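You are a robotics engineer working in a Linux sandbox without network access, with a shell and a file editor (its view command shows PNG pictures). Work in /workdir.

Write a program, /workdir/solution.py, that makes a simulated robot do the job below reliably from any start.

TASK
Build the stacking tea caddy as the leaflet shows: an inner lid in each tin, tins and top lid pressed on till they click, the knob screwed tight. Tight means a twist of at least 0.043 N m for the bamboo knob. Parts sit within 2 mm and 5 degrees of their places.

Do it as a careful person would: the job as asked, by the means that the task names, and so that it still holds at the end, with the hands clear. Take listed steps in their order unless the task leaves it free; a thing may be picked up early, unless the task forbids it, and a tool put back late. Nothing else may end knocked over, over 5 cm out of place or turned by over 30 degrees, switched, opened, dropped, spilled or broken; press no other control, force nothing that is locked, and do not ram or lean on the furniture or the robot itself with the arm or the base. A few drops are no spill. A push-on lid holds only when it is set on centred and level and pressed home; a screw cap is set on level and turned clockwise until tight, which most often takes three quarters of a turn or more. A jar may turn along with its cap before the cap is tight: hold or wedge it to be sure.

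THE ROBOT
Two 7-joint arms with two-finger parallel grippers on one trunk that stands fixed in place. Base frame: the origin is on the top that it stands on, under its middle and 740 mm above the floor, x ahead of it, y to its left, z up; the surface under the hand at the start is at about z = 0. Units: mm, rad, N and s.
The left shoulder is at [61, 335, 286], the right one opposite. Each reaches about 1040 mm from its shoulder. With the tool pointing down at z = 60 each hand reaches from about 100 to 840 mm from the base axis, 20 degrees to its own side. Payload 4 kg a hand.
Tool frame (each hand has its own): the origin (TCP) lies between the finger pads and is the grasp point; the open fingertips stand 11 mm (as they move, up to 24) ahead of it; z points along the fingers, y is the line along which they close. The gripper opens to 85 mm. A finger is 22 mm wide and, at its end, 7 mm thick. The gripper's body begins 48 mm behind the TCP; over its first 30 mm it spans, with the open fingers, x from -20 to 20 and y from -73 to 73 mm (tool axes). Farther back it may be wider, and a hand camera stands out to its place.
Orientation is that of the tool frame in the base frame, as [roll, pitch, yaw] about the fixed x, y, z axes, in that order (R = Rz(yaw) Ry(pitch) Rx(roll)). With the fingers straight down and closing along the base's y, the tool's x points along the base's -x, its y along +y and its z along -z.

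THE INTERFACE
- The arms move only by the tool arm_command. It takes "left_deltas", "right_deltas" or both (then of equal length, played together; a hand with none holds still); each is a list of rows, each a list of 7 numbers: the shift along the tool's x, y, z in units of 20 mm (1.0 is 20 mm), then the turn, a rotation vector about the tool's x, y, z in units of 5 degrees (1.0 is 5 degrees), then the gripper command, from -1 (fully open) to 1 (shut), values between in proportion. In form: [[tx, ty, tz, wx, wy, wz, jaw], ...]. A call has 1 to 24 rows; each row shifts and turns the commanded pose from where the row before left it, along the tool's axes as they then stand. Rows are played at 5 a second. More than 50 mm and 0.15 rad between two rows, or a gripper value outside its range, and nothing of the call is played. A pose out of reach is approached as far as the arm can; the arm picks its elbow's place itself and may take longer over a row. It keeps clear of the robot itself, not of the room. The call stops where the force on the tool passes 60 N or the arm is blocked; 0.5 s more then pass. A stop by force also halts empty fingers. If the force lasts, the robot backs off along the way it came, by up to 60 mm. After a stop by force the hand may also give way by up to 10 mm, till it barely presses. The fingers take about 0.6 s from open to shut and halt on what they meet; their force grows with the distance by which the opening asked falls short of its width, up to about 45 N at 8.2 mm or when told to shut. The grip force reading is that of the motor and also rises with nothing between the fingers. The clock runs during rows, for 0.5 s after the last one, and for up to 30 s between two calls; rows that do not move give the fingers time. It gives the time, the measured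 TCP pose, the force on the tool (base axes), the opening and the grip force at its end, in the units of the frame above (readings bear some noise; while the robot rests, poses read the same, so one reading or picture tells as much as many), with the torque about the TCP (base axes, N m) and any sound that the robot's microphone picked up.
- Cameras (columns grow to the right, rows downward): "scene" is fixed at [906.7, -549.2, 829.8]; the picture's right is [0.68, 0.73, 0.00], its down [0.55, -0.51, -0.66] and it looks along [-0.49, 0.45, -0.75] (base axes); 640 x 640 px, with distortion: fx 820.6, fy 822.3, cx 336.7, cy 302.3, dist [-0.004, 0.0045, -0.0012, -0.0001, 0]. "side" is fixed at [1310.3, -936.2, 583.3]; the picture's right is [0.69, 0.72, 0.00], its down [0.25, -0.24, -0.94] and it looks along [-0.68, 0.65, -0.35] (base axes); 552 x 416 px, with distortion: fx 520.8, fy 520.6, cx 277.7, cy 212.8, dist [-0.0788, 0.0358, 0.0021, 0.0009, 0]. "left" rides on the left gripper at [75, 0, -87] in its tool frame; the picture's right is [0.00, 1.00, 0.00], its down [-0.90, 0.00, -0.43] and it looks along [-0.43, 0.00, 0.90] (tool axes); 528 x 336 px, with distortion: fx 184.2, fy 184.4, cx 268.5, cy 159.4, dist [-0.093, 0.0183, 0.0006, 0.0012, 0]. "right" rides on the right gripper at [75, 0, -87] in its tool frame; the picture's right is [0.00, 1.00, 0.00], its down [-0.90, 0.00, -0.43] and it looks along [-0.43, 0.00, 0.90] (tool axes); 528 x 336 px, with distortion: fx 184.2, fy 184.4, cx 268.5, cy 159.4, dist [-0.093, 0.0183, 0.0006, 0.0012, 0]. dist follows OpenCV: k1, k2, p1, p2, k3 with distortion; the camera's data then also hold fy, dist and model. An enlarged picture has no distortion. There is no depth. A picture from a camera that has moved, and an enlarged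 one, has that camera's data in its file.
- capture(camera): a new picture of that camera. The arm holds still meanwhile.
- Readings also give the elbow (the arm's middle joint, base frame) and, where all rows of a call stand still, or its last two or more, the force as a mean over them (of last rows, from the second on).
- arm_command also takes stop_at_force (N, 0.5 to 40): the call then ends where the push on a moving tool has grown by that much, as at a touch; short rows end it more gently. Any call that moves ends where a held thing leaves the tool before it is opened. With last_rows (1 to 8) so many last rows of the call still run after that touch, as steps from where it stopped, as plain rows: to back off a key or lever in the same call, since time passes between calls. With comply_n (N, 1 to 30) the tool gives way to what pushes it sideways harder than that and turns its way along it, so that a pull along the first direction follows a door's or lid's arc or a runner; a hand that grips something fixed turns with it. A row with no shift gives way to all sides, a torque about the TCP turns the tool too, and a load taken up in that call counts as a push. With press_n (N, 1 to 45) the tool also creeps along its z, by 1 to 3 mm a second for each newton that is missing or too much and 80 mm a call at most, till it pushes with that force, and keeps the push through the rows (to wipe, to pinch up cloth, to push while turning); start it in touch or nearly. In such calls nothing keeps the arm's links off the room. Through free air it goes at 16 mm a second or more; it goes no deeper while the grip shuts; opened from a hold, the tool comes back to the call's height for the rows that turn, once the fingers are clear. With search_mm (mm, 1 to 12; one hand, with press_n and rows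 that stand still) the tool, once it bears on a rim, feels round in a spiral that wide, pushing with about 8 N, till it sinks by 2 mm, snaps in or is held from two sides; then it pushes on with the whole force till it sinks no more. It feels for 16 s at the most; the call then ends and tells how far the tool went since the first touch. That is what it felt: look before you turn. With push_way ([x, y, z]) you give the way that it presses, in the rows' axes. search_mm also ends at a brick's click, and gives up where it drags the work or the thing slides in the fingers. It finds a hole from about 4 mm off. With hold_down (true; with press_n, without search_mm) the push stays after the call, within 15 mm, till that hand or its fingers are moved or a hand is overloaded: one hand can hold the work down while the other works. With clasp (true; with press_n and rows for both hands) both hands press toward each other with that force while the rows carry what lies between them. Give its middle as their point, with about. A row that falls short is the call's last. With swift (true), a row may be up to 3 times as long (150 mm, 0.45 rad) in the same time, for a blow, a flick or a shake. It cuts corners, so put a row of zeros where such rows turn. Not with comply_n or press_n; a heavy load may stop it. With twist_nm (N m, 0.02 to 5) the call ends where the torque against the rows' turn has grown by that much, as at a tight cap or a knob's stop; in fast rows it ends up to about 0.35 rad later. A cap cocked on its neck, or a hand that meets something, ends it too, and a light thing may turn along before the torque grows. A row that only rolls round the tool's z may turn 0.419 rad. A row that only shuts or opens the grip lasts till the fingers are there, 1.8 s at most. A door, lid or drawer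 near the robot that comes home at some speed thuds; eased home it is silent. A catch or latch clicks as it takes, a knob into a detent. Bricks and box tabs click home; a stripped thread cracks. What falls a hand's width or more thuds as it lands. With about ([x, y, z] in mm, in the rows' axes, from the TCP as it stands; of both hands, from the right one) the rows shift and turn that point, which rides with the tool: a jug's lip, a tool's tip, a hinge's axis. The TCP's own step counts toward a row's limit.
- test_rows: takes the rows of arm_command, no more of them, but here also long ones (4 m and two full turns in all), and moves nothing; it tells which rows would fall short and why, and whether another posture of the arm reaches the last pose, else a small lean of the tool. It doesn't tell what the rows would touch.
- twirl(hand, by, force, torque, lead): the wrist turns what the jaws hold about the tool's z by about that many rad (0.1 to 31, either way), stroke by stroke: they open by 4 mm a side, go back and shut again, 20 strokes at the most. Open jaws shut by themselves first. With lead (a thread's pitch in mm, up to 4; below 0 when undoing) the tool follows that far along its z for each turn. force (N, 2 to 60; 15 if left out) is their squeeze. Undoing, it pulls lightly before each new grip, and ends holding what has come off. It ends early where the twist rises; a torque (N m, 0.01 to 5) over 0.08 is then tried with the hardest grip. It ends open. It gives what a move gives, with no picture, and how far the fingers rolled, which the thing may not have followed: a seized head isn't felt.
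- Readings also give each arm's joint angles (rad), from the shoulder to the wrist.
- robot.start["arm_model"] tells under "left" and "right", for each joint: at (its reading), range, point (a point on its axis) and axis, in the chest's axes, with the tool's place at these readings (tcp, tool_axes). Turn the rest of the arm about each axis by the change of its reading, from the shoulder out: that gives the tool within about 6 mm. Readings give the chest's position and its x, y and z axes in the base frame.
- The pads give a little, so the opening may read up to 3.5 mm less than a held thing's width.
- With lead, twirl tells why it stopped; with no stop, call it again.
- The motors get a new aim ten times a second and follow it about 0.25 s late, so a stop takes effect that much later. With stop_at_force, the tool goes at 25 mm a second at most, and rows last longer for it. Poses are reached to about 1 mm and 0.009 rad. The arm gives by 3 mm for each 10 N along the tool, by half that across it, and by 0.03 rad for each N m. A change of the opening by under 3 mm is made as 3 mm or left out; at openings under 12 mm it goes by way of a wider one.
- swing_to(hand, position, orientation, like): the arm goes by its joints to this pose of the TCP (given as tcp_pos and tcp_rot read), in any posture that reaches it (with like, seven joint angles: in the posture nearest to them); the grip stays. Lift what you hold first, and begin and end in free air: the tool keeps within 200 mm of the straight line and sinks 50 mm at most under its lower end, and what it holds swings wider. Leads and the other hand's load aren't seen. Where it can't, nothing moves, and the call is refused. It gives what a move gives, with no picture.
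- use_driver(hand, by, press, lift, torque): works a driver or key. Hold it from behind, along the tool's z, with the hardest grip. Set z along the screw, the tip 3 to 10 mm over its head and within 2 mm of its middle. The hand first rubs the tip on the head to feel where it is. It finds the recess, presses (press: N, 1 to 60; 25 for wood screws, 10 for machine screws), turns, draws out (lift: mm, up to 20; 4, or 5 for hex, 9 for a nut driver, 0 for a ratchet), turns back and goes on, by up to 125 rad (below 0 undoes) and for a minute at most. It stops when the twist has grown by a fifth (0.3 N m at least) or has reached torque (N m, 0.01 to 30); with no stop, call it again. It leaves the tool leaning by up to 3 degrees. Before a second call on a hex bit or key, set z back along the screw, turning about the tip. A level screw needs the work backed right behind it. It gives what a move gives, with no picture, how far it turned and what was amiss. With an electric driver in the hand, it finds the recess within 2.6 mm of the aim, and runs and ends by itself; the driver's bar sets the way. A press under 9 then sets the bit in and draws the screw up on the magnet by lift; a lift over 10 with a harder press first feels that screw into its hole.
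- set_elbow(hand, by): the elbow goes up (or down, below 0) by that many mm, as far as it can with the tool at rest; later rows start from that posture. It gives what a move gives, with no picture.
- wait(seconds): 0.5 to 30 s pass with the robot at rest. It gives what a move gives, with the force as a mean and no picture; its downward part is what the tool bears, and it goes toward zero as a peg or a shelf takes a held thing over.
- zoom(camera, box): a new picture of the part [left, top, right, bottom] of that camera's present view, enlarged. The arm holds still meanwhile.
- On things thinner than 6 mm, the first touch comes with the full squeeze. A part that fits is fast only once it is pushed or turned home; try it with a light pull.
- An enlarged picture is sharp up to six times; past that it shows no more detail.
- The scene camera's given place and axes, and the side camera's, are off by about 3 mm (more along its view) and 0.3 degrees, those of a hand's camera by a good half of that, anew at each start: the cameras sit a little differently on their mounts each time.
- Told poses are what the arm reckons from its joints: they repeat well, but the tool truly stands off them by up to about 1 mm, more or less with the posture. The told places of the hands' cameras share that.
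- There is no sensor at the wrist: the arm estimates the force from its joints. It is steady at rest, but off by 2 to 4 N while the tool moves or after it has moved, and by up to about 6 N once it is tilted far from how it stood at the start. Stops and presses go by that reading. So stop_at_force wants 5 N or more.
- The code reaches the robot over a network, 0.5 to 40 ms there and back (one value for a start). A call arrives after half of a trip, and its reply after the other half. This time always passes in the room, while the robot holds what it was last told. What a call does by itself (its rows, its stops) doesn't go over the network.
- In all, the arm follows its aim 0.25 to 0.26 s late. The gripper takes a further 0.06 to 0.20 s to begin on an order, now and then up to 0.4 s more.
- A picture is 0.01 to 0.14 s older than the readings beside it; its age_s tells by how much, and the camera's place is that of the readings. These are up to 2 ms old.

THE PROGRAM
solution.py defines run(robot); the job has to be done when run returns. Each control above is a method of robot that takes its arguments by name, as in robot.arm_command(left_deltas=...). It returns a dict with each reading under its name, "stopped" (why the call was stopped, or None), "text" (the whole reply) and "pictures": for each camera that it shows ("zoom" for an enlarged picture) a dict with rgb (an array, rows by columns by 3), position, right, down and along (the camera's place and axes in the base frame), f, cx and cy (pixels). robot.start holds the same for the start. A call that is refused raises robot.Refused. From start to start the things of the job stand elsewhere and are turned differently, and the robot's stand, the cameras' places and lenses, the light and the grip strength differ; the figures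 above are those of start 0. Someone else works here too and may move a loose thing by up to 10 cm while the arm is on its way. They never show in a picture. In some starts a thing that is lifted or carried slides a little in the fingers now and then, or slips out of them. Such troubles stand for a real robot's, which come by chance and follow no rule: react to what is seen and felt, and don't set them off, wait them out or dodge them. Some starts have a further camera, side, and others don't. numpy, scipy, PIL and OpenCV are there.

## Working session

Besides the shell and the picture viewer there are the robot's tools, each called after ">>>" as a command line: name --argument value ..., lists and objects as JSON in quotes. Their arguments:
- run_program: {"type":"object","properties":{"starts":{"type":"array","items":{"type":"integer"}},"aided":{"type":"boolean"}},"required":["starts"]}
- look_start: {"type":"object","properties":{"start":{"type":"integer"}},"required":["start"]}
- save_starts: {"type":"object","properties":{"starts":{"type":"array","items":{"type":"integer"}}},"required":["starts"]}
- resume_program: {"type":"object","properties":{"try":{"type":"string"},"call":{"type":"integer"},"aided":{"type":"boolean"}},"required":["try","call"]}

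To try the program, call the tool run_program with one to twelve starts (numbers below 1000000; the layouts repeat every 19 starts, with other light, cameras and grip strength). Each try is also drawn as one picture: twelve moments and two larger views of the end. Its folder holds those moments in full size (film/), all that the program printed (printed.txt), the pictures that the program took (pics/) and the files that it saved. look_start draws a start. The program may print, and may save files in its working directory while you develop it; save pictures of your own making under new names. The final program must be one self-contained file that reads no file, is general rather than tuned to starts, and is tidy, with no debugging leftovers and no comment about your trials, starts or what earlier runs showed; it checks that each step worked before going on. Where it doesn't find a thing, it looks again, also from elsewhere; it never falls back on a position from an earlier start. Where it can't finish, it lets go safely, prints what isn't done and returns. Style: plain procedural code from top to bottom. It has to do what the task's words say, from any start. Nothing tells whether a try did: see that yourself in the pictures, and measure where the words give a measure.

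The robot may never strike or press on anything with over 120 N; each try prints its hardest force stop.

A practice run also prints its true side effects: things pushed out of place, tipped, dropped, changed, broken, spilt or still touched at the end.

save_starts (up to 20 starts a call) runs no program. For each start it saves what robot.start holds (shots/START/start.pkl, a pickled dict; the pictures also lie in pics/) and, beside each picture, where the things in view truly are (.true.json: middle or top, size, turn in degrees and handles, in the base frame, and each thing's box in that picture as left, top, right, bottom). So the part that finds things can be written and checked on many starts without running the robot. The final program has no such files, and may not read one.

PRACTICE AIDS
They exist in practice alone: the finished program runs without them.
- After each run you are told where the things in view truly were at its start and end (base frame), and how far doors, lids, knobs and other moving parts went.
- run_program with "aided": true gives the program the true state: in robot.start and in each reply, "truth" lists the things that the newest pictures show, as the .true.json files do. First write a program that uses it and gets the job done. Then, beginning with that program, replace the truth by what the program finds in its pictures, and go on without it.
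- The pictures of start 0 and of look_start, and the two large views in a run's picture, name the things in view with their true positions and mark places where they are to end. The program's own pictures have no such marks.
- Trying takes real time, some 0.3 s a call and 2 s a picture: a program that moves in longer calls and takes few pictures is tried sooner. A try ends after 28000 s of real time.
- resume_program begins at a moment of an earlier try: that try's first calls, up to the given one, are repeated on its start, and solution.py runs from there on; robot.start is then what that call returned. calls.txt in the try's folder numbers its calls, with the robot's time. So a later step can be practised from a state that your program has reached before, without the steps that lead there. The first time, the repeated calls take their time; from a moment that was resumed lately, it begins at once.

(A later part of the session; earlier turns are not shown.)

>>> run_program --starts '[0]' --aided true

```text
start 0: the program crashed; ended at 19 s after 8 calls; force stops 0; side effects: none; picture: runs/025_start0/film.png
truly, at the start (base frame, mm): inner lid middle [345.0, -71.0, 8.0], turned -67.0 degrees; inner lid middle [224.0, -218.0, 8.0], turned 43.0 degrees; inner lid middle [482.0, 96.0, 8.0], turned 34.0 degrees; green stacking tin middle [697.0, -74.0, 29.0], turned 17.0 degrees; red stacking tin middle [352.0, 36.0, 29.0], turned 36.0 degrees; blue stacking tin middle [162.0, 111.0, 29.0], turned 9.0 degrees; top lid middle [602.0, -255.0, 17.0], turned -81.0 degrees; bamboo knob middle [535.0, -141.0, 13.0], turned -171.0 degrees; leaflet middle [443.0, 280.0, 133.0], turned -7.0 degrees; bamboo caddy foot middle [470.0, -50.0, 19.0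], turned 0.0 degrees
truly, at the end (base frame, mm): inner lid middle [345.0, -71.0, 8.0], turned -67.0 degrees; inner lid middle [224.0, -218.0, 8.0], turned 43.0 degrees; inner lid middle [482.0, 96.0, 8.0], turned 34.0 degrees; green stacking tin middle [697.0, -74.0, 29.0], turned 17.0 degrees; red stacking tin middle [352.0, 36.0, 29.0], turned 36.0 degrees; blue stacking tin middle [162.0, 111.0, 29.0], turned 9.0 degrees; top lid middle [602.0, -255.0, 17.0], turned -81.0 degrees; bamboo knob middle [535.0, -141.0, 13.0], turned -171.0 degrees; leaflet middle [443.0, 280.0, 133.0], turned -7.0 degrees
Traceback (most recent call last):
  File "solution.py", line 960, in run
    try: _run(robot)
         ~~~~^^^^^^^
  File "solution.py", line 886, in run
    prepare(robot)
    ~~~~~~~^^^^^^^
  File "solution.py", line 875, in prepare
    spot('scene', wide, name, 3 if name == 'inner lid' else 1)
    ~~~~^^^^^^^^^^^^^^^^^^^^^^^^^^^^^^^^^^^^^^^^^^^^^^^^^^^^^^
  File "solution.py", line 488, in spot
    seen = recognise(zoom(camera, centre, PARTS[name].radius * 1.3 + 22), name, centre, 8)
  File "solution.py", line 924, in recognise
    if 'dist' not in view: _log('  see', name, 'm %.2f' % s.match, middle(name, s), 'tilt', _ang(s), _true(name, middle(name, s)))
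                           ~~~~^^^^^^^^^^^^^^^^^^^^^^^^^^^^^^^^^^^^^^^^^^^^^^^^^^^^^^^^^^^^^^^^^^^^^^^^^^^^^^^^^^^^^^^^^^^^^^^^^^^
  File "solution.py", line 906, in _log
    def _log(*a): print('[%d %.0f]' % (_T.get('n', 0), job['now']['clock']), *a)
                                                       ~~~~~~~~~~^^^^^^^^^
KeyError: 'clock'

During handling of the above exception, another exception occurred:

Traceback (most recent call last):
  File "solution.py", line 961, in run
    finally: _log('END twists', len(_T.get('tw', [])), *_T.get('tw', []), 'clicks', job['clicks'], 'cpu %.0f' % (_time.process_time() - t))
             ~~~~^^^^^^^^^^^^^^^^^^^^^^^^^^^^^^^^^^^^^^^^^^^^^^^^^^^^^^^^^^^^^^^^^^^^^^^^^^^^^^^^^^^^^^^^^^^^^^^^^^^^^^^^^^^^^^^^^^^^^^^^^^
  File "solution.py", line 906, in _log
    def _log(*a): print('[%d %.0f]' % (_T.get('n', 0), job['now']['clock']), *a)
                                                       ~~~~~~~~~~^^^^^^^^^
KeyError: 'clock'
```

```bash
cd /workdir; cat mk.sh; wc -l dev/*.py; cat dev/a_head.py dev/b_pics.py
```

```text
#!/bin/bash
cd /workdir/dev; cat a_head.py b_pics.py c_motion.py d_look.py e_task.py > main.py
if [ "$1" = final ]; then cp main.py ../solution.py; else cat main.py z_debug.py $1 > ../solution.py; fi
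python3 -m pyflakes main.py 2>/dev/null; python3 -c "import ast;ast.parse(open('/workdir/solution.py').read())"; wc -l ../solution.py
    74 dev/a_head.py
   187 dev/b_pics.py
   188 dev/c_motion.py
   135 dev/d_look.py
    17 dev/dbg.py
    62 dev/det.py
    44 dev/e1.py
    14 dev/e10.py
    20 dev/e11.py
    33 dev/e12.py
    62 dev/e2.py
    28 dev/e3.py
    21 dev/e4.py
    53 dev/e5.py
    78 dev/e6.py
    14 dev/e7.py
    19 dev/e8.py
    18 dev/e9.py
   316 dev/e_task.py
    25 dev/geo.py
    21 dev/kin.py
    66 dev/lib0.py
    94 dev/lib1.py
   132 dev/lib2.py
   900 dev/main.py
    13 dev/mont.py
    13 dev/pj.py
    13 dev/t1.py
    12 dev/t2.py
    43 dev/t3.py
    23 dev/t4.py
    27 dev/t5.py
     8 dev/t6.py
   192 dev/vd.py
   130 dev/vis.py
    61 dev/z_debug.py
  3156 total
"""Builds the stacking tea caddy: three tins with inner lids, the top lid and the screwed-on knob.

Lengths are in mm, angles in rad. A hand's pose is (position, heading, tilt): the heading is the side that its
camera stands out to, and a tilt above 0 points the fingers that way. A part's pose is the middle of its
underside (origin) and its axes.
"""
from collections import namedtuple

import cv2
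import numpy as np
from scipy.spatial.transform import Rotation

# Turned shapes as (radius, height): the section, the rings that show as edges, and the upright walls.
SHAPES = {
    'foot': dict(section=[(0, 6), (50, 6), (50, 14.5), (42, 14.5), (42, 19.4), (39, 22.2), (26, 22.2), (26, 30.3),
                          (25, 31.2), (0, 31.2)],
                 rings=[(42, 19.4), (39, 22.2), (26, 22.2), (26, 30.3), (25, 31.2)],
                 walls=[]),
    'tin': dict(section=[(0, 0), (28.4, 0), (28.4, 47.6), (25.8, 48), (25.8, 57), (24.6, 57), (24.6, 21), (0, 21)],
                rings=[(28.5, 0), (28.5, 2.5), (28.1, 47.8), (26, 48), (25.8, 57), (24.6, 57)],
                walls=[(28.4, 0, 48), (25.8, 48, 57)]),
    'inner': dict(section=[(0, 0), (24.4, 0), (24.4, 6), (25.6, 6), (25.6, 7.2), (23, 7.2), (23, 1.2), (6.5, 1.2),
                           (6.5, 15.4), (5.4, 16.4), (0, 16.4)],
                  rings=[(25.7, 7), (23, 7.2), (23, 1.2), (6.5, 1.5), (6.5, 15.4)],
                  walls=[(6.5, 1.2, 15.4)]),
    'top': dict(section=[(0, 0), (28.6, 0), (28.6, 21), (26.6, 23), (3, 23), (3, 32), (2, 33), (0, 33)],
                rings=[(28.6, 0), (28.6, 2.5), (28.6, 21), (26.6, 23), (3, 23.2), (3, 32), (2, 33)],
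                walls=[(28.6, 0, 21), (3, 23, 32)]),
    'knob': dict(section=[(0, 0), (9, 0), (9, 7.5), (14, 11), (14, 22), (11, 25), (0, 25)],
                 rings=[(9, 0), (14, 11), (14, 22), (11, 25)],
                 walls=[(9, 0, 7.5), (14, 11, 22)]),
}

# ring: a (radius, height) that has the colour; patch: least and largest area of that colour in view.
Part = namedtuple('Part', 'shape radius height colour ring patch')
PARTS = {
    'foot': Part('foot', 62, 31, 'bamboo', (33, 22.2), (1500, 9000)),
    'green tin': Part('tin', 28.5, 57, 'green', (28.4, 25), (200, 5000)),
    'red tin': Part('tin', 28.5, 57, 'red', (28.4, 25), (200, 5000)),
    'blue tin': Part('tin', 28.5, 57, 'blue', (28.4, 25), (200, 5000)),
    'top lid': Part('top', 28.5, 33, 'dark', (28.6, 14), (300, 5000)),
    'knob': Part('knob', 14, 25, 'bamboo', (12.5, 23.5), (200, 1300)),
    'inner lid': Part('inner', 26, 16.4, 'dark', (6.5, 10), (50, 900)),
}

# level: the height on the part at which the pads take it; depth: how far ahead of the TCP that point lies;
# floor: the lowest that a fingertip may go; proud: how far above its place the part rests until it is pressed or
# screwed home; press: the opening and the height at which the fingertips press it home.
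Grip = namedtuple('Grip', 'width opening level depth floor proud press')
GRIPS = {
    'tin': Grip(57, 73, 36, 6, 3, 2, (43, 57)),
    'inner': Grip(13, 25, 11, 19, 3.5, 0, None),
    'top': Grip(57, 73, 12, 10, 2.5, 2, (24, 23)),
    'knob': Grip(28, 44, 16.5, 12, 2.5, 6.5, None),
}

# The leaflet's steps, each with the height of the part's underside in the finished caddy.
STEPS = [('green tin', 22), ('inner lid', 73), ('red tin', 70), ('inner lid', 121), ('blue tin', 118),
         ('inner lid', 169), ('top lid', 166), ('knob', 189)]

SIDE = {'left': 1, 'right': -1}
OTHER = {'left': 'right', 'right': 'left'}
UP = np.array([0, 0, 1.0])
GOOD_MATCH = 0.33

Seen = namedtuple('Seen', 'match origin axes')
job = {}
arms = {}


class Trouble(Exception):
    """A step did not go as planned."""


# ---------------------------------------------------------------- pictures

def project(view, points):
    """Pixels of points given in the base frame."""
    d = points - view['position']
    depth = np.maximum(d @ view['along'], 1.0)
    x, y = d @ view['right'] / depth, d @ view['down'] / depth
    if 'dist' in view:
        k1, k2, p1, p2, k3 = view['dist']
        r2 = x * x + y * y
        gain = 1 + r2 * (k1 + r2 * (k2 + r2 * k3))
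        x, y = x * gain + 2 * p1 * x * y + p2 * (r2 + 2 * x * x), y * gain + p1 * (r2 + 2 * y * y) + 2 * p2 * x * y
    return np.stack([view['cx'] + view['f'] * x, view['cy'] + view.get('fy', view['f']) * y], -1)


def on_plane(view, pixel, z):
    """The point at height z that a pixel looks at."""
    lens = np.array([[view['f'], 0, view['cx']], [0, view.get('fy', view['f']), view['cy']], [0, 0, 1]])
    x, y = cv2.undistortPoints(np.array([[pixel]], float), lens, view.get('dist')).ravel()
    ray = view['along'] + x * view['right'] + y * view['down']
    return view['position'] + ray * (z - view['position'][2]) / min(ray[2], -1e-6)


def sample(image, pixels):
    flat = np.float32(pixels).reshape(-1, pixels.shape[-2], 2)
    return cv2.remap(image, flat, None, cv2.INTER_LINEAR).reshape(pixels.shape[:-1] + image.shape[2:])


def circle(radius, height, angles):
    return np.c_[radius * np.cos(angles), radius * np.sin(angles), np.full(len(angles), float(height))]


def outline(shape, eye):
    """Edge points of a part that can be seen from the eye, and their tangents, all in the part's frame."""
    points, tangents = [], []
    for r, z in SHAPES[shape]['rings']:
        angles = np.linspace(0, 2 * np.pi, int(12 + 1.6 * r), endpoint=False)
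        points.append(circle(r, z, angles))
        tangents.append(circle(1, 0, angles + np.pi / 2))
    for r, low, high in SHAPES[shape]['walls']:
        if np.hypot(*eye[:2]) > r + 0.3 * abs(eye[2]):
            angles = np.arctan2(eye[1], eye[0]) + np.array([-1, 1]) * np.arccos(r / np.hypot(*eye[:2]))
            for z in np.arange(low + 1, high, 3.0):
                points.append(circle(r, z, angles))
                tangents.append([UP, UP])
    points, tangents = np.vstack(points), np.vstack(tangents)
    solid = np.zeros((600, 600), np.uint8)
    cv2.fillPoly(solid, [np.int32(np.array(SHAPES[shape]['section']) * 8 + [0, 8])], 1)
    solid = cv2.erode(solid, np.ones((5, 5), np.uint8))
    rays = (eye - points) / np.linalg.norm(eye - points, axis=1, keepdims=True)
    steps = points[:, None] + rays[:, None] * np.arange(0.5, 80, 0.5)[:, None]
    cells = np.clip([steps[..., 2] * 8 + 8, np.hypot(steps[..., 0], steps[..., 1]) * 8], 0, 599).astype(int)
    visible = ~solid[cells[0], cells[1]].any(1)
    return points[visible], tangents[visible]


def edge_field(view, blur):
    """Each pixel's edge as a vector: its length the strength (0 to 1), its angle twice the edge's."""
    blur = round(blur * 4) / 4
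    if blur not in view['edges']:
        image = cv2.GaussianBlur(np.sqrt(view['rgb'].astype(np.float32) + 4), (0, 0), blur)
        gx, gy = (cv2.Sobel(image, -1, *way, scale=blur / 8) for way in ((1, 0), (0, 1)))
        field = np.dstack([(gy * gy - gx * gx).mean(2), -2 * (gx * gy).mean(2)])
        size = np.sqrt(np.linalg.norm(field, axis=2, keepdims=True)) + 1e-6
        view['edges'][blur] = field / size / (size + 0.25)
    return view['edges'][blur]


def freedom(shifts, turns=()):
    """Rows for fit: each the largest shift, or the largest turn as a rotation vector, to try either way."""
    return np.array([[*shift, 0, 0, 0] for shift in shifts] + [[0, 0, 0, *turn] for turn in turns], float)


def fit(view, shape, origin, axes, moves, hidden=None):
    """Lay a part's outline on the picture's edges: a search over the moves, then least squares."""
    points, tangents = outline(shape, (view['position'] - origin) @ axes)
    if hidden:
        visible = ~hidden(origin + points @ axes.T)
        points, tangents = points[visible], tangents[visible]
    count = len(moves)

    def posed(amounts):
        change = np.atleast_2d(amounts) @ moves
        turned = Rotation.from_rotvec(change[:, 3:]).as_matrix() @ axes
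        return origin + change[:, :3] + (axes - turned)[:, :, 2] * points[:, 2].mean(), turned

    def drawn(amounts):
        origins, turned = posed(amounts)
        world = origins[:, None] + points @ turned.transpose(0, 2, 1)
        pixels = project(view, world)
        way = project(view, world + 0.1 * tangents @ turned.transpose(0, 2, 1)) - pixels
        return pixels, np.arctan2(way[..., 1], way[..., 0])

    def strength(blur, pixels, angles):
        edges = sample(edge_field(view, blur), pixels)
        return edges[..., 0] * np.cos(2 * angles) + edges[..., 1] * np.sin(2 * angles)

    scale = view['f'] / np.linalg.norm(origin - view['position'])
    travel = np.linalg.norm(drawn(np.eye(count))[0] - drawn(np.zeros(count))[0], axis=2).mean(1)
    coarse, fine = max(0.8, 0.8 * scale), max(0.7, 0.25 * scale)
    while np.prod(2 * (travel // coarse) + 1) > 4000:
        coarse *= 1.1
    grid = np.stack(np.meshgrid(*[np.arange(-n, n + 1) / max(n, 1) for n in travel // coarse]), -1).reshape(-1, count)
    results = []
    for amounts in grid[np.argsort(-strength(coarse, *drawn(grid)).mean(1))[:4]]:
        for window in np.repeat([coarse, 0.5 * coarse + 0.5 * fine, fine], 4) + 0.3:
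            pixels, angles = drawn(amounts + np.vstack([np.zeros(count), 0.01 * np.eye(count)]))
            normals = np.c_[-np.sin(angles[0]), np.cos(angles[0])]
            offsets = np.linspace(-2.5, 2.5, 21)[:, None] * window
            across = np.maximum(strength(fine, pixels[0] + offsets[..., None] * normals, angles[0]), 0)
            across *= np.exp(-0.25 * (offsets / window) ** 2)
            slopes = ((pixels[1:] - pixels[0]) * normals).sum(2) / 0.01
            weighted = slopes * across.max(0)
            amounts = amounts + np.linalg.solve(weighted @ slopes.T + 2 * np.eye(count),
                                                weighted @ offsets[across.argmax(0), 0] - 2 * amounts)
        origins, turned = posed(amounts)
        results.append(Seen(strength(fine, *drawn(amounts)).mean(), origins[0], turned[0]))
    return max(results, key=lambda seen: seen.match)


def table_colour(view):
    """The middle colour of the picture where it shows the table, against which other colours are judged."""
    spots = np.stack(np.meshgrid(np.arange(80, 900, 10.0), np.arange(-250, 250, 10.0), [0.0]), -1).reshape(-1, 3)
    pixels = project(view, spots)
    inside = ((pixels > 0) & (pixels < np.array(view['rgb'].shape[1::-1]) - 1)).all(1)
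    inside &= (spots - view['position']) @ view['along'] > 0.5 * np.linalg.norm(spots - view['position'], axis=1)
    return np.median(sample(view['rgb'], pixels[inside]) if inside.sum() > 20 else view['rgb'].reshape(-1, 3), 0) + 1


def colour_mask(view, colour):
    smooth = cv2.GaussianBlur(view['rgb'].astype(np.float32), (0, 0), 0.6)
    r, g, b = (smooth / view['grey'] + 0.03).transpose(2, 0, 1)
    if colour == 'green':
        return (g > 1.35 * r) & (g > 1.2 * b)
    if colour == 'red':
        return (r > 1.65 * g) & (r > 1.65 * b)
    if colour == 'blue':
        return (b > 1.6 * r) & (b > 1.35 * g)
    if colour == 'bamboo':
        return (r > 1.3 * b) & (g > 1.13 * b) & (r > 1.06 * g) & (r < 1.55 * g) & (r > 0.45)
    if colour == 'dark':
        return np.maximum(np.maximum(r, g), b) < 0.62
    return (g > 0.5) & (g < 1.3) & (abs(r - b) < 0.2 * g)


def colour_share(view, colour, points):
    return sample(np.float32(colour_mask(view, colour)), project(view, points)).mean()


def patches(view, name):
    """Places on the table where the picture has a patch of the part's colour and size."""
    part = PARTS[name]
    _, _, stats, centres = cv2.connectedComponentsWithStats(np.uint8(colour_mask(view, part.colour)))
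    places = []
    for area, centre in zip(stats[1:, cv2.CC_STAT_AREA], centres[1:]):
        place = on_plane(view, centre, part.ring[1])
        ray = place - view['position']
        size = area * (ray @ view['along']) ** 3 / view['f'] ** 2 / np.linalg.norm(ray)
        if part.patch[0] < size < part.patch[1] and 0 < place[0] < 1050 and abs(place[1]) < 520:
            places.append(place * [1, 1, 0])
    return places


def middle(name, seen):
    return seen.origin + seen.axes[:, 2] * PARTS[name].height / 2


def recognise(view, name, place, span):
    """The part as it stands or lies within span of a place on the table; its match is 0 if the colours are wrong."""
    part = PARTS[name]
    slides = span * np.eye(3)[:2]
    best = fit(view, part.shape, place * [1, 1, 0], np.eye(3), freedom(slides))
    if best.match < 0.45 and part.shape in ('tin', 'knob'):
        for yaw in np.arange(0, 2 * np.pi, np.pi / 6):
            axes = Rotation.from_euler('ZY', [yaw, np.pi / 2]).as_matrix()
            origin = np.r_[place[:2], part.radius] - axes[:, 2] * part.height / 2
            lying = fit(view, part.shape, origin, axes, freedom(slides, [0.27 * UP]))
            best = max(best, lying, key=lambda seen: seen.match)
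    eye = (view['position'] - best.origin) @ best.axes
    front = np.linspace(-0.9, 0.9, 15)
    ring = best.origin + circle(*part.ring, np.arctan2(eye[1], eye[0]) + front) @ best.axes.T
    around = middle(name, best) * [1, 1, 0] + circle(part.radius * 1.3 + 9, 0, np.arange(0, 2 * np.pi, 0.15))
    if colour_share(view, part.colour, ring) < 0.4 or colour_share(view, 'table', around) < 0.3:
        return best._replace(match=0)
    return best
```

```bash
cd /workdir; cat dev/c_motion.py dev/d_look.py
```

```text
# ---------------------------------------------------------------- moving

def call(control, **arguments):
    """Use one of the robot's controls, keep its readings, and count the joints that click shut or pop open."""
    try:
        reply = getattr(job['robot'], control)(**arguments)
    except job['robot'].Refused as refusal:
        raise Trouble(f'{control} was refused: {refusal}')
    job['now'] = reply
    for line in reply['text'].splitlines():
        if line.startswith('heard'):
            job['clicks'] += line.count('snap') - line.count('pop')
    return reply


def wrap(angle):
    return (angle + np.pi) % (2 * np.pi) - np.pi


def frame(heading, tilt):
    return Rotation.from_euler('ZY', [heading, -tilt]).as_matrix() @ np.diag([1.0, -1, -1])


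def tool(hand):
    """The measured position and axes of the tool."""
    now = job['now']
    return np.array(now[hand + '_tcp_pos'], float), Rotation.from_euler('xyz', now[hand + '_tcp_rot']).as_matrix()


def force(hand):
    now = job['now']
    return np.array(now.get(hand + '_mean force', now[hand + '_force']), float)


def width(hand):
    return job['now'][hand + '_gripper_width']


def fingertip(opening):
    """How far the fingertips stand ahead of the TCP."""
    return 24 - 13 * (opening / 85) ** 2.6


def shoulder(hand):
    return np.array([60, 330.0 * SIDE[hand], 286])


def outward(hand, point):
    """The heading away from the shoulder, at which the wrist is in the middle of its range."""
    return np.arctan2(point[1] - shoulder(hand)[1], point[0] - shoulder(hand)[0])


def adopt_pose(hand, heading_near):
    """Take the measured pose as the commanded one."""
    position, axes = tool(hand)
    heading = heading_near + wrap(np.arctan2(axes[0, 1], -axes[1, 1]) - heading_near)
    arms[hand].update(position=position, axes=axes, heading=heading, tilt=np.arctan2(axes[2, 0], -axes[2, 2]), rests=1)


def reaches(hand, position, heading, tilt):
    """Whether the arm gets there with its elbow up and room to spare in its elbow and wrist."""
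    fingers = frame(heading, tilt)[:, 2]
    wrist = position - 309 * fingers
    span = wrist - shoulder(hand)
    distance, bearing = np.linalg.norm(span), outward(hand, wrist)
    if not 265 < distance < 718 or abs(heading - bearing) > 2.4:
        return False
    pitch = np.arcsin(span[2] / distance) - np.arccos((314 ** 2 + distance ** 2 - 421 ** 2) / (2 * 314 * distance))
    return circle(np.cos(pitch), np.sin(pitch), [bearing])[0] @ fingers > np.cos(1.9)


def play(hand, rows, **options):
    for first in range(0, len(rows), 24):
        reply = call('arm_command', **{hand + '_deltas': rows[first:first + 24]}, **options)
        touched = reply['stopped'] and 'as much as was asked' in reply['text']
        if 'out of reach' in reply['text'] or (reply['stopped'] and not touched):
            adopt_pose(hand, outward(hand, tool(hand)[0]) - SIDE[hand] * reply[hand + '_joint angles'][6])
            raise Trouble(reply['stopped'] or 'a pose was out of reach')
        if touched:
            return True
    return False


def grip_row(hand):
    return [0, 0, 0, 0, 0, 0, 1 - 2 * arms[hand]['opening'] / 85]


def grip(hand, opening):
    arms[hand]['opening'] = opening
    play(hand, [grip_row(hand)])


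def follow(hand, poses, step=35, turn=0.13, loaded=False, **options):
    """Go through the poses and come to rest; True if a touch stopped it. Unless the hand is loaded, its offset
    at rest is averaged into the commanded pose, so that later moves make up for it."""
    arm, rows = arms[hand], []
    start = arm['position']
    for position, heading, tilt in poses:
        shift, swing = position - arm['position'], np.array([heading - arm['heading'], tilt - arm['tilt']])
        count = int(max(1, np.ceil(np.linalg.norm(shift) / step), np.ceil(np.linalg.norm(swing) / turn)))
        for left in range(count - 1, -1, -1):
            axes = frame(*([heading, tilt] - swing * left / count))
            rotation = np.degrees(Rotation.from_matrix(arm['axes'].T @ axes).as_rotvec())
            rows.append([*map(float, np.r_[shift / count @ arm['axes'] / 20, rotation / 5]), grip_row(hand)[6]])
            arm['axes'] = axes
        arm.update(position=np.array(position, float), heading=heading, tilt=tilt)
    touched = play(hand, rows + [grip_row(hand)] * (0 if options else 2), **options)
    position, axes = tool(hand)
    if touched:
        way = (arm['position'] - start) / np.linalg.norm(arm['position'] - start)
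        arm['position'] = start + way * ((position - start) @ way)
    elif not loaded and not options:
        arm['rests'] = min(arm['rests'] + 1, 4)
        arm['position'] = arm['position'] + (position - arm['position']) / arm['rests']
        offset = Rotation.from_matrix(axes @ arm['axes'].T).as_rotvec()
        arm['axes'] = Rotation.from_rotvec(offset / arm['rests']).as_matrix() @ arm['axes']
    return touched


def move(hand, position, **options):
    return follow(hand, [(position, arms[hand]['heading'], arms[hand]['tilt'])], **options)


def feel(hand, position, step=3):
    """Go straight to the position unless something is touched first; True if it was."""
    return move(hand, position, step=step, stop_at_force=7)


def settle(hand, position):
    """Go to the position, and correct the aim until the hand stands within a third of a millimetre of it."""
    move(hand, position)
    for _ in range(3):
        miss = (position - tool(hand)[0]) * [1, 1, 0]
        if np.linalg.norm(miss) < 0.35:
            break
        move(hand, arms[hand]['position'] + 0.8 * miss, loaded=True)
        arms[hand]['position'][:2] = tool(hand)[0][:2]


def travel(hand, position, heading, tilt, hanging=25):
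    """Go to a pose low over the loose parts and high over the caddy. The load hangs that far below the TCP."""
    arm = arms[hand]
    if arm['parked']:
        park(OTHER[hand])
        gate = np.r_[0.5 * (job['axis'][hand][:2] + [380, 150 * SIDE[hand]]), 335]
        follow(hand, [(gate, outward(hand, gate), 0)])
        arm['parked'] = False
    start = np.r_[arm['position'], arm['heading'], arm['tilt']]
    end = np.r_[position, heading, tilt]
    poses = []
    for share in np.linspace(0, 1, int(np.linalg.norm(end[:2] - start[:2]) / 30) + 2):
        pose = start + share * (end - start)
        beyond = max(0, np.linalg.norm(pose[:2] - job['axis'][hand][:2]) - 170)
        lowest = max(80, job['height'] + 18 - 1.5 * beyond) + hanging
        poses.append((np.r_[pose[:2], max(pose[2], lowest)], *pose[3:]))
    follow(hand, poses + [(position, heading, tilt)])


def park(hand):
    """Take the hand up and out to its own side, clear of the work and of the cameras' view."""
    arm = arms[hand]
    if arm['parked']:
        return
    if job['axis']:
        gate = np.r_[0.5 * (job['axis'][hand][:2] + [380, 150 * SIDE[hand]]), 335]
        travel(hand, gate, outward(hand, gate), 0)
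    else:
        move(hand, np.r_[arm['position'][:2], max(arm['position'][2], 335)])
    position = np.array([260, 520.0 * SIDE[hand], 400])
    follow(hand, [(position, outward(hand, position), 0)])
    arm['parked'] = True


def press(hand, clicks):
    """Push down, giving way sideways, until that many joints are shut or the push reaches 50 N; then ease off."""
    arm = arms[hand]
    idle = arm['idle force']
    down = -circle(0.25, 1, [outward(hand, arm['position'])])[0]
    for _ in range(18):
        load = force(hand) - idle
        if job['clicks'] >= clicks or load[2] > 50:
            break
        move(hand, arm['position'] + 2.4 * down + np.clip(0.3 * load, -1, 1) * [1, 1, 0], loaded=True)
    load = force(hand) - idle
    move(hand, arm['position'] - 0.6 * max(load[2], 0) * down, step=4, loaded=True)
    return job['clicks'] >= clicks or load[2] > 50


# ---------------------------------------------------------------- looking

def as_view(picture, camera):
    """A picture with its camera's data as arrays, and a hand camera's place put right by its calibration."""
    view = {key: np.array(value, float) if isinstance(value, list) else value for key, value in picture.items()}
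    if camera in arms:
        view['position'] = view['position'] + tool(camera)[1] @ arms[camera]['mount error']
    return dict(view, edges={}, grey=job['grey'].get(camera))


def capture(camera):
    view = as_view(call('capture', camera=camera)['pictures'][camera], camera)
    view['grey'] = job['grey'][camera] = table_colour(view)
    return view


def zoom(camera, centre, radius):
    """An enlarged picture of what lies within the radius of a point."""
    wide = dict(job['cameras'][camera])
    if camera in arms:
        position, axes = tool(camera)
        wide.update({key: axes @ wide[key] for key in ('right', 'down', 'along')})
        wide['position'] = position + axes @ wide['position']
    size = np.array(wide['rgb'].shape[1::-1])
    half = max(16, radius * wide['f'] / np.linalg.norm(centre - wide['position']))
    pixel = np.clip(project(wide, centre), 8, size - 8)
    box = [*np.maximum(pixel - half, 0), *np.minimum(pixel + half, size)]
    return as_view(call('zoom', camera=camera, box=[int(edge) for edge in box])['pictures']['zoom'], camera)


def spot(camera, wide, name, count, near=None):
    """Add up to count more of that part to the loose parts: guessed in a wide picture, confirmed in a zoom."""
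    guesses = [recognise(wide, name, place, PARTS[name].radius + 6) for place in patches(wide, name)
               if near is None or np.linalg.norm(place[:2] - near[:2]) < 160]
    for guess in sorted(guesses, key=lambda seen: -seen.match)[:count + 3]:
        centre = middle(name, guess)
        taken = any(np.linalg.norm(centre - middle(*loose)) < 32 for loose in job['loose'])
        if count and guess.match > 0.15 and not taken:
            seen = recognise(zoom(camera, centre, PARTS[name].radius * 1.3 + 22), name, centre, 8)
            if seen.match > GOOD_MATCH:
                job['loose'].append((name, seen))
                count -= 1


def known(name):
    return [seen for other, seen in job['loose'] if other == name]


def forget(seen):
    job['loose'] = [loose for loose in job['loose'] if loose[1] is not seen]


def find(name):
    """A loose part of that name. If none is known, look with the fixed cameras, then with the hands from above."""
    lookouts = [(camera, None) for camera in job['cameras'] if camera not in arms]
    lookouts += [(hand, x) for x in (450, 250, 600) for hand in SIDE]
    for camera, x in lookouts:
        if known(name):
            break
        for hand in SIDE:
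            park(hand)
        if x:
            follow(camera, [(np.array([x, 260.0 * SIDE[camera], 350]), SIDE[camera] * np.pi / 2, -0.3)])
            arms[camera]['parked'] = False
        spot(camera, capture(camera), name, 1)
    if not known(name):
        raise Trouble(f'the {name} is nowhere to be seen')
    return known(name)[0]


def look_at_stack(hand, name, base, heading=None):
    """Hover over the caddy and measure the part on top, which should have its underside at that height."""
    part = PARTS[name]
    origin = np.r_[job['axis'][hand][:2], base]
    position = np.r_[origin[:2], max(job['height'], base + part.height) + 55]
    travel(hand, position, outward(hand, origin) if heading is None else heading, 0)
    centre = origin + UP * part.height * 0.7
    view = zoom(hand, centre, part.radius * 0.9 + 20)
    ray = (centre - view['position']) / np.linalg.norm(centre - view['position'])
    seen = fit(view, part.shape, origin, np.eye(3), freedom([*5 * np.eye(3)[:2], 6 * ray]))
    return fit(view, part.shape, seen.origin, seen.axes, freedom([*2 * np.eye(3)[:2], 3 * ray], 0.1 * np.eye(3)[:2]))


def axis_point(name, seen):
    """The point of a part's axis near its top, which the pictures fix best."""
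    return seen.origin + seen.axes[:, 2] * PARTS[name].height * 0.75


def calibrate(hand):
    """Look at the foot from three sides: that tells where it is and how the camera sits on this hand."""
    place = job['axis'][hand]
    travel(hand, np.r_[place[:2], 170], outward(hand, place), 0)
    wide = capture(hand)
    nearby = [recognise(wide, 'foot', patch, 25) for patch in patches(wide, 'foot')]
    best = max(nearby, key=lambda seen: seen.match, default=None)
    if best is None or best.match < 0.25:
        raise Trouble('the foot is not where it was seen')
    job['axis'][hand] = best.origin
    equations, places = [], []
    for turn in (-1.5, 1.5, 0):
        seen = look_at_stack(hand, 'foot', 0, outward(hand, place) + turn)
        if seen.match < GOOD_MATCH:
            raise Trouble('the foot does not show clearly')
        equations.append(np.c_[np.eye(3)[:, :2], -tool(hand)[1]])
        places.append(axis_point('foot', seen) - UP * PARTS['foot'].height * 0.75)
    solution = np.linalg.lstsq(np.vstack(equations), np.concatenate(places), rcond=None)[0]
    job['axis'][hand] = np.r_[solution[:2], 0]
    arms[hand]['mount error'] = arms[hand]['mount error'] + solution[2:]


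def look_in_hand(hand, name, held):
    """Measure how the part lies in the fingers. Like held, the answer is in the tool's frame."""
    part = PARTS[name]
    position, axes = tool(hand)
    if abs(width(hand) - GRIPS[part.shape].width) > 4:
        raise Trouble(f'the {name} is not in the fingers')
    origin, turned = position + axes @ held.origin, axes @ held.axes
    view = zoom(hand, origin + turned[:, 2] * part.height * 0.6, part.radius + part.height * 0.3 + 12)

    def behind_fingers(points):
        eye = (view['position'] - position) @ axes
        rays = (points - view['position']) @ axes
        shares = np.minimum((np.array([[11], [0], [-11]]) - eye[0]) / rays[:, 0], 1)
        crossings = eye + shares[..., None] * rays
        inside = (crossings[..., 0] < 11.5) & (crossings[..., 2] < fingertip(width(hand)) + 1)
        return (inside & (abs(crossings[..., 1]) > width(hand) / 2 - 1)).any(0)

    fits = [fit(view, part.shape, origin, turned, freedom((axes * spans).T, [axes[:, 1] * pitch]), behind_fingers)
            for spans, pitch in (([2.5, 1.5, 2.5], 0.05), ([7, 1.5, 9], 0.3))]
    seen = fits[1] if fits[1].match > fits[0].match + 0.03 else fits[0]
    if seen.match < 0.2:
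        raise Trouble(f'the {name} does not show in the fingers')
    return Seen(seen.match, (seen.origin - position) @ axes, axes.T @ seen.axes)
```

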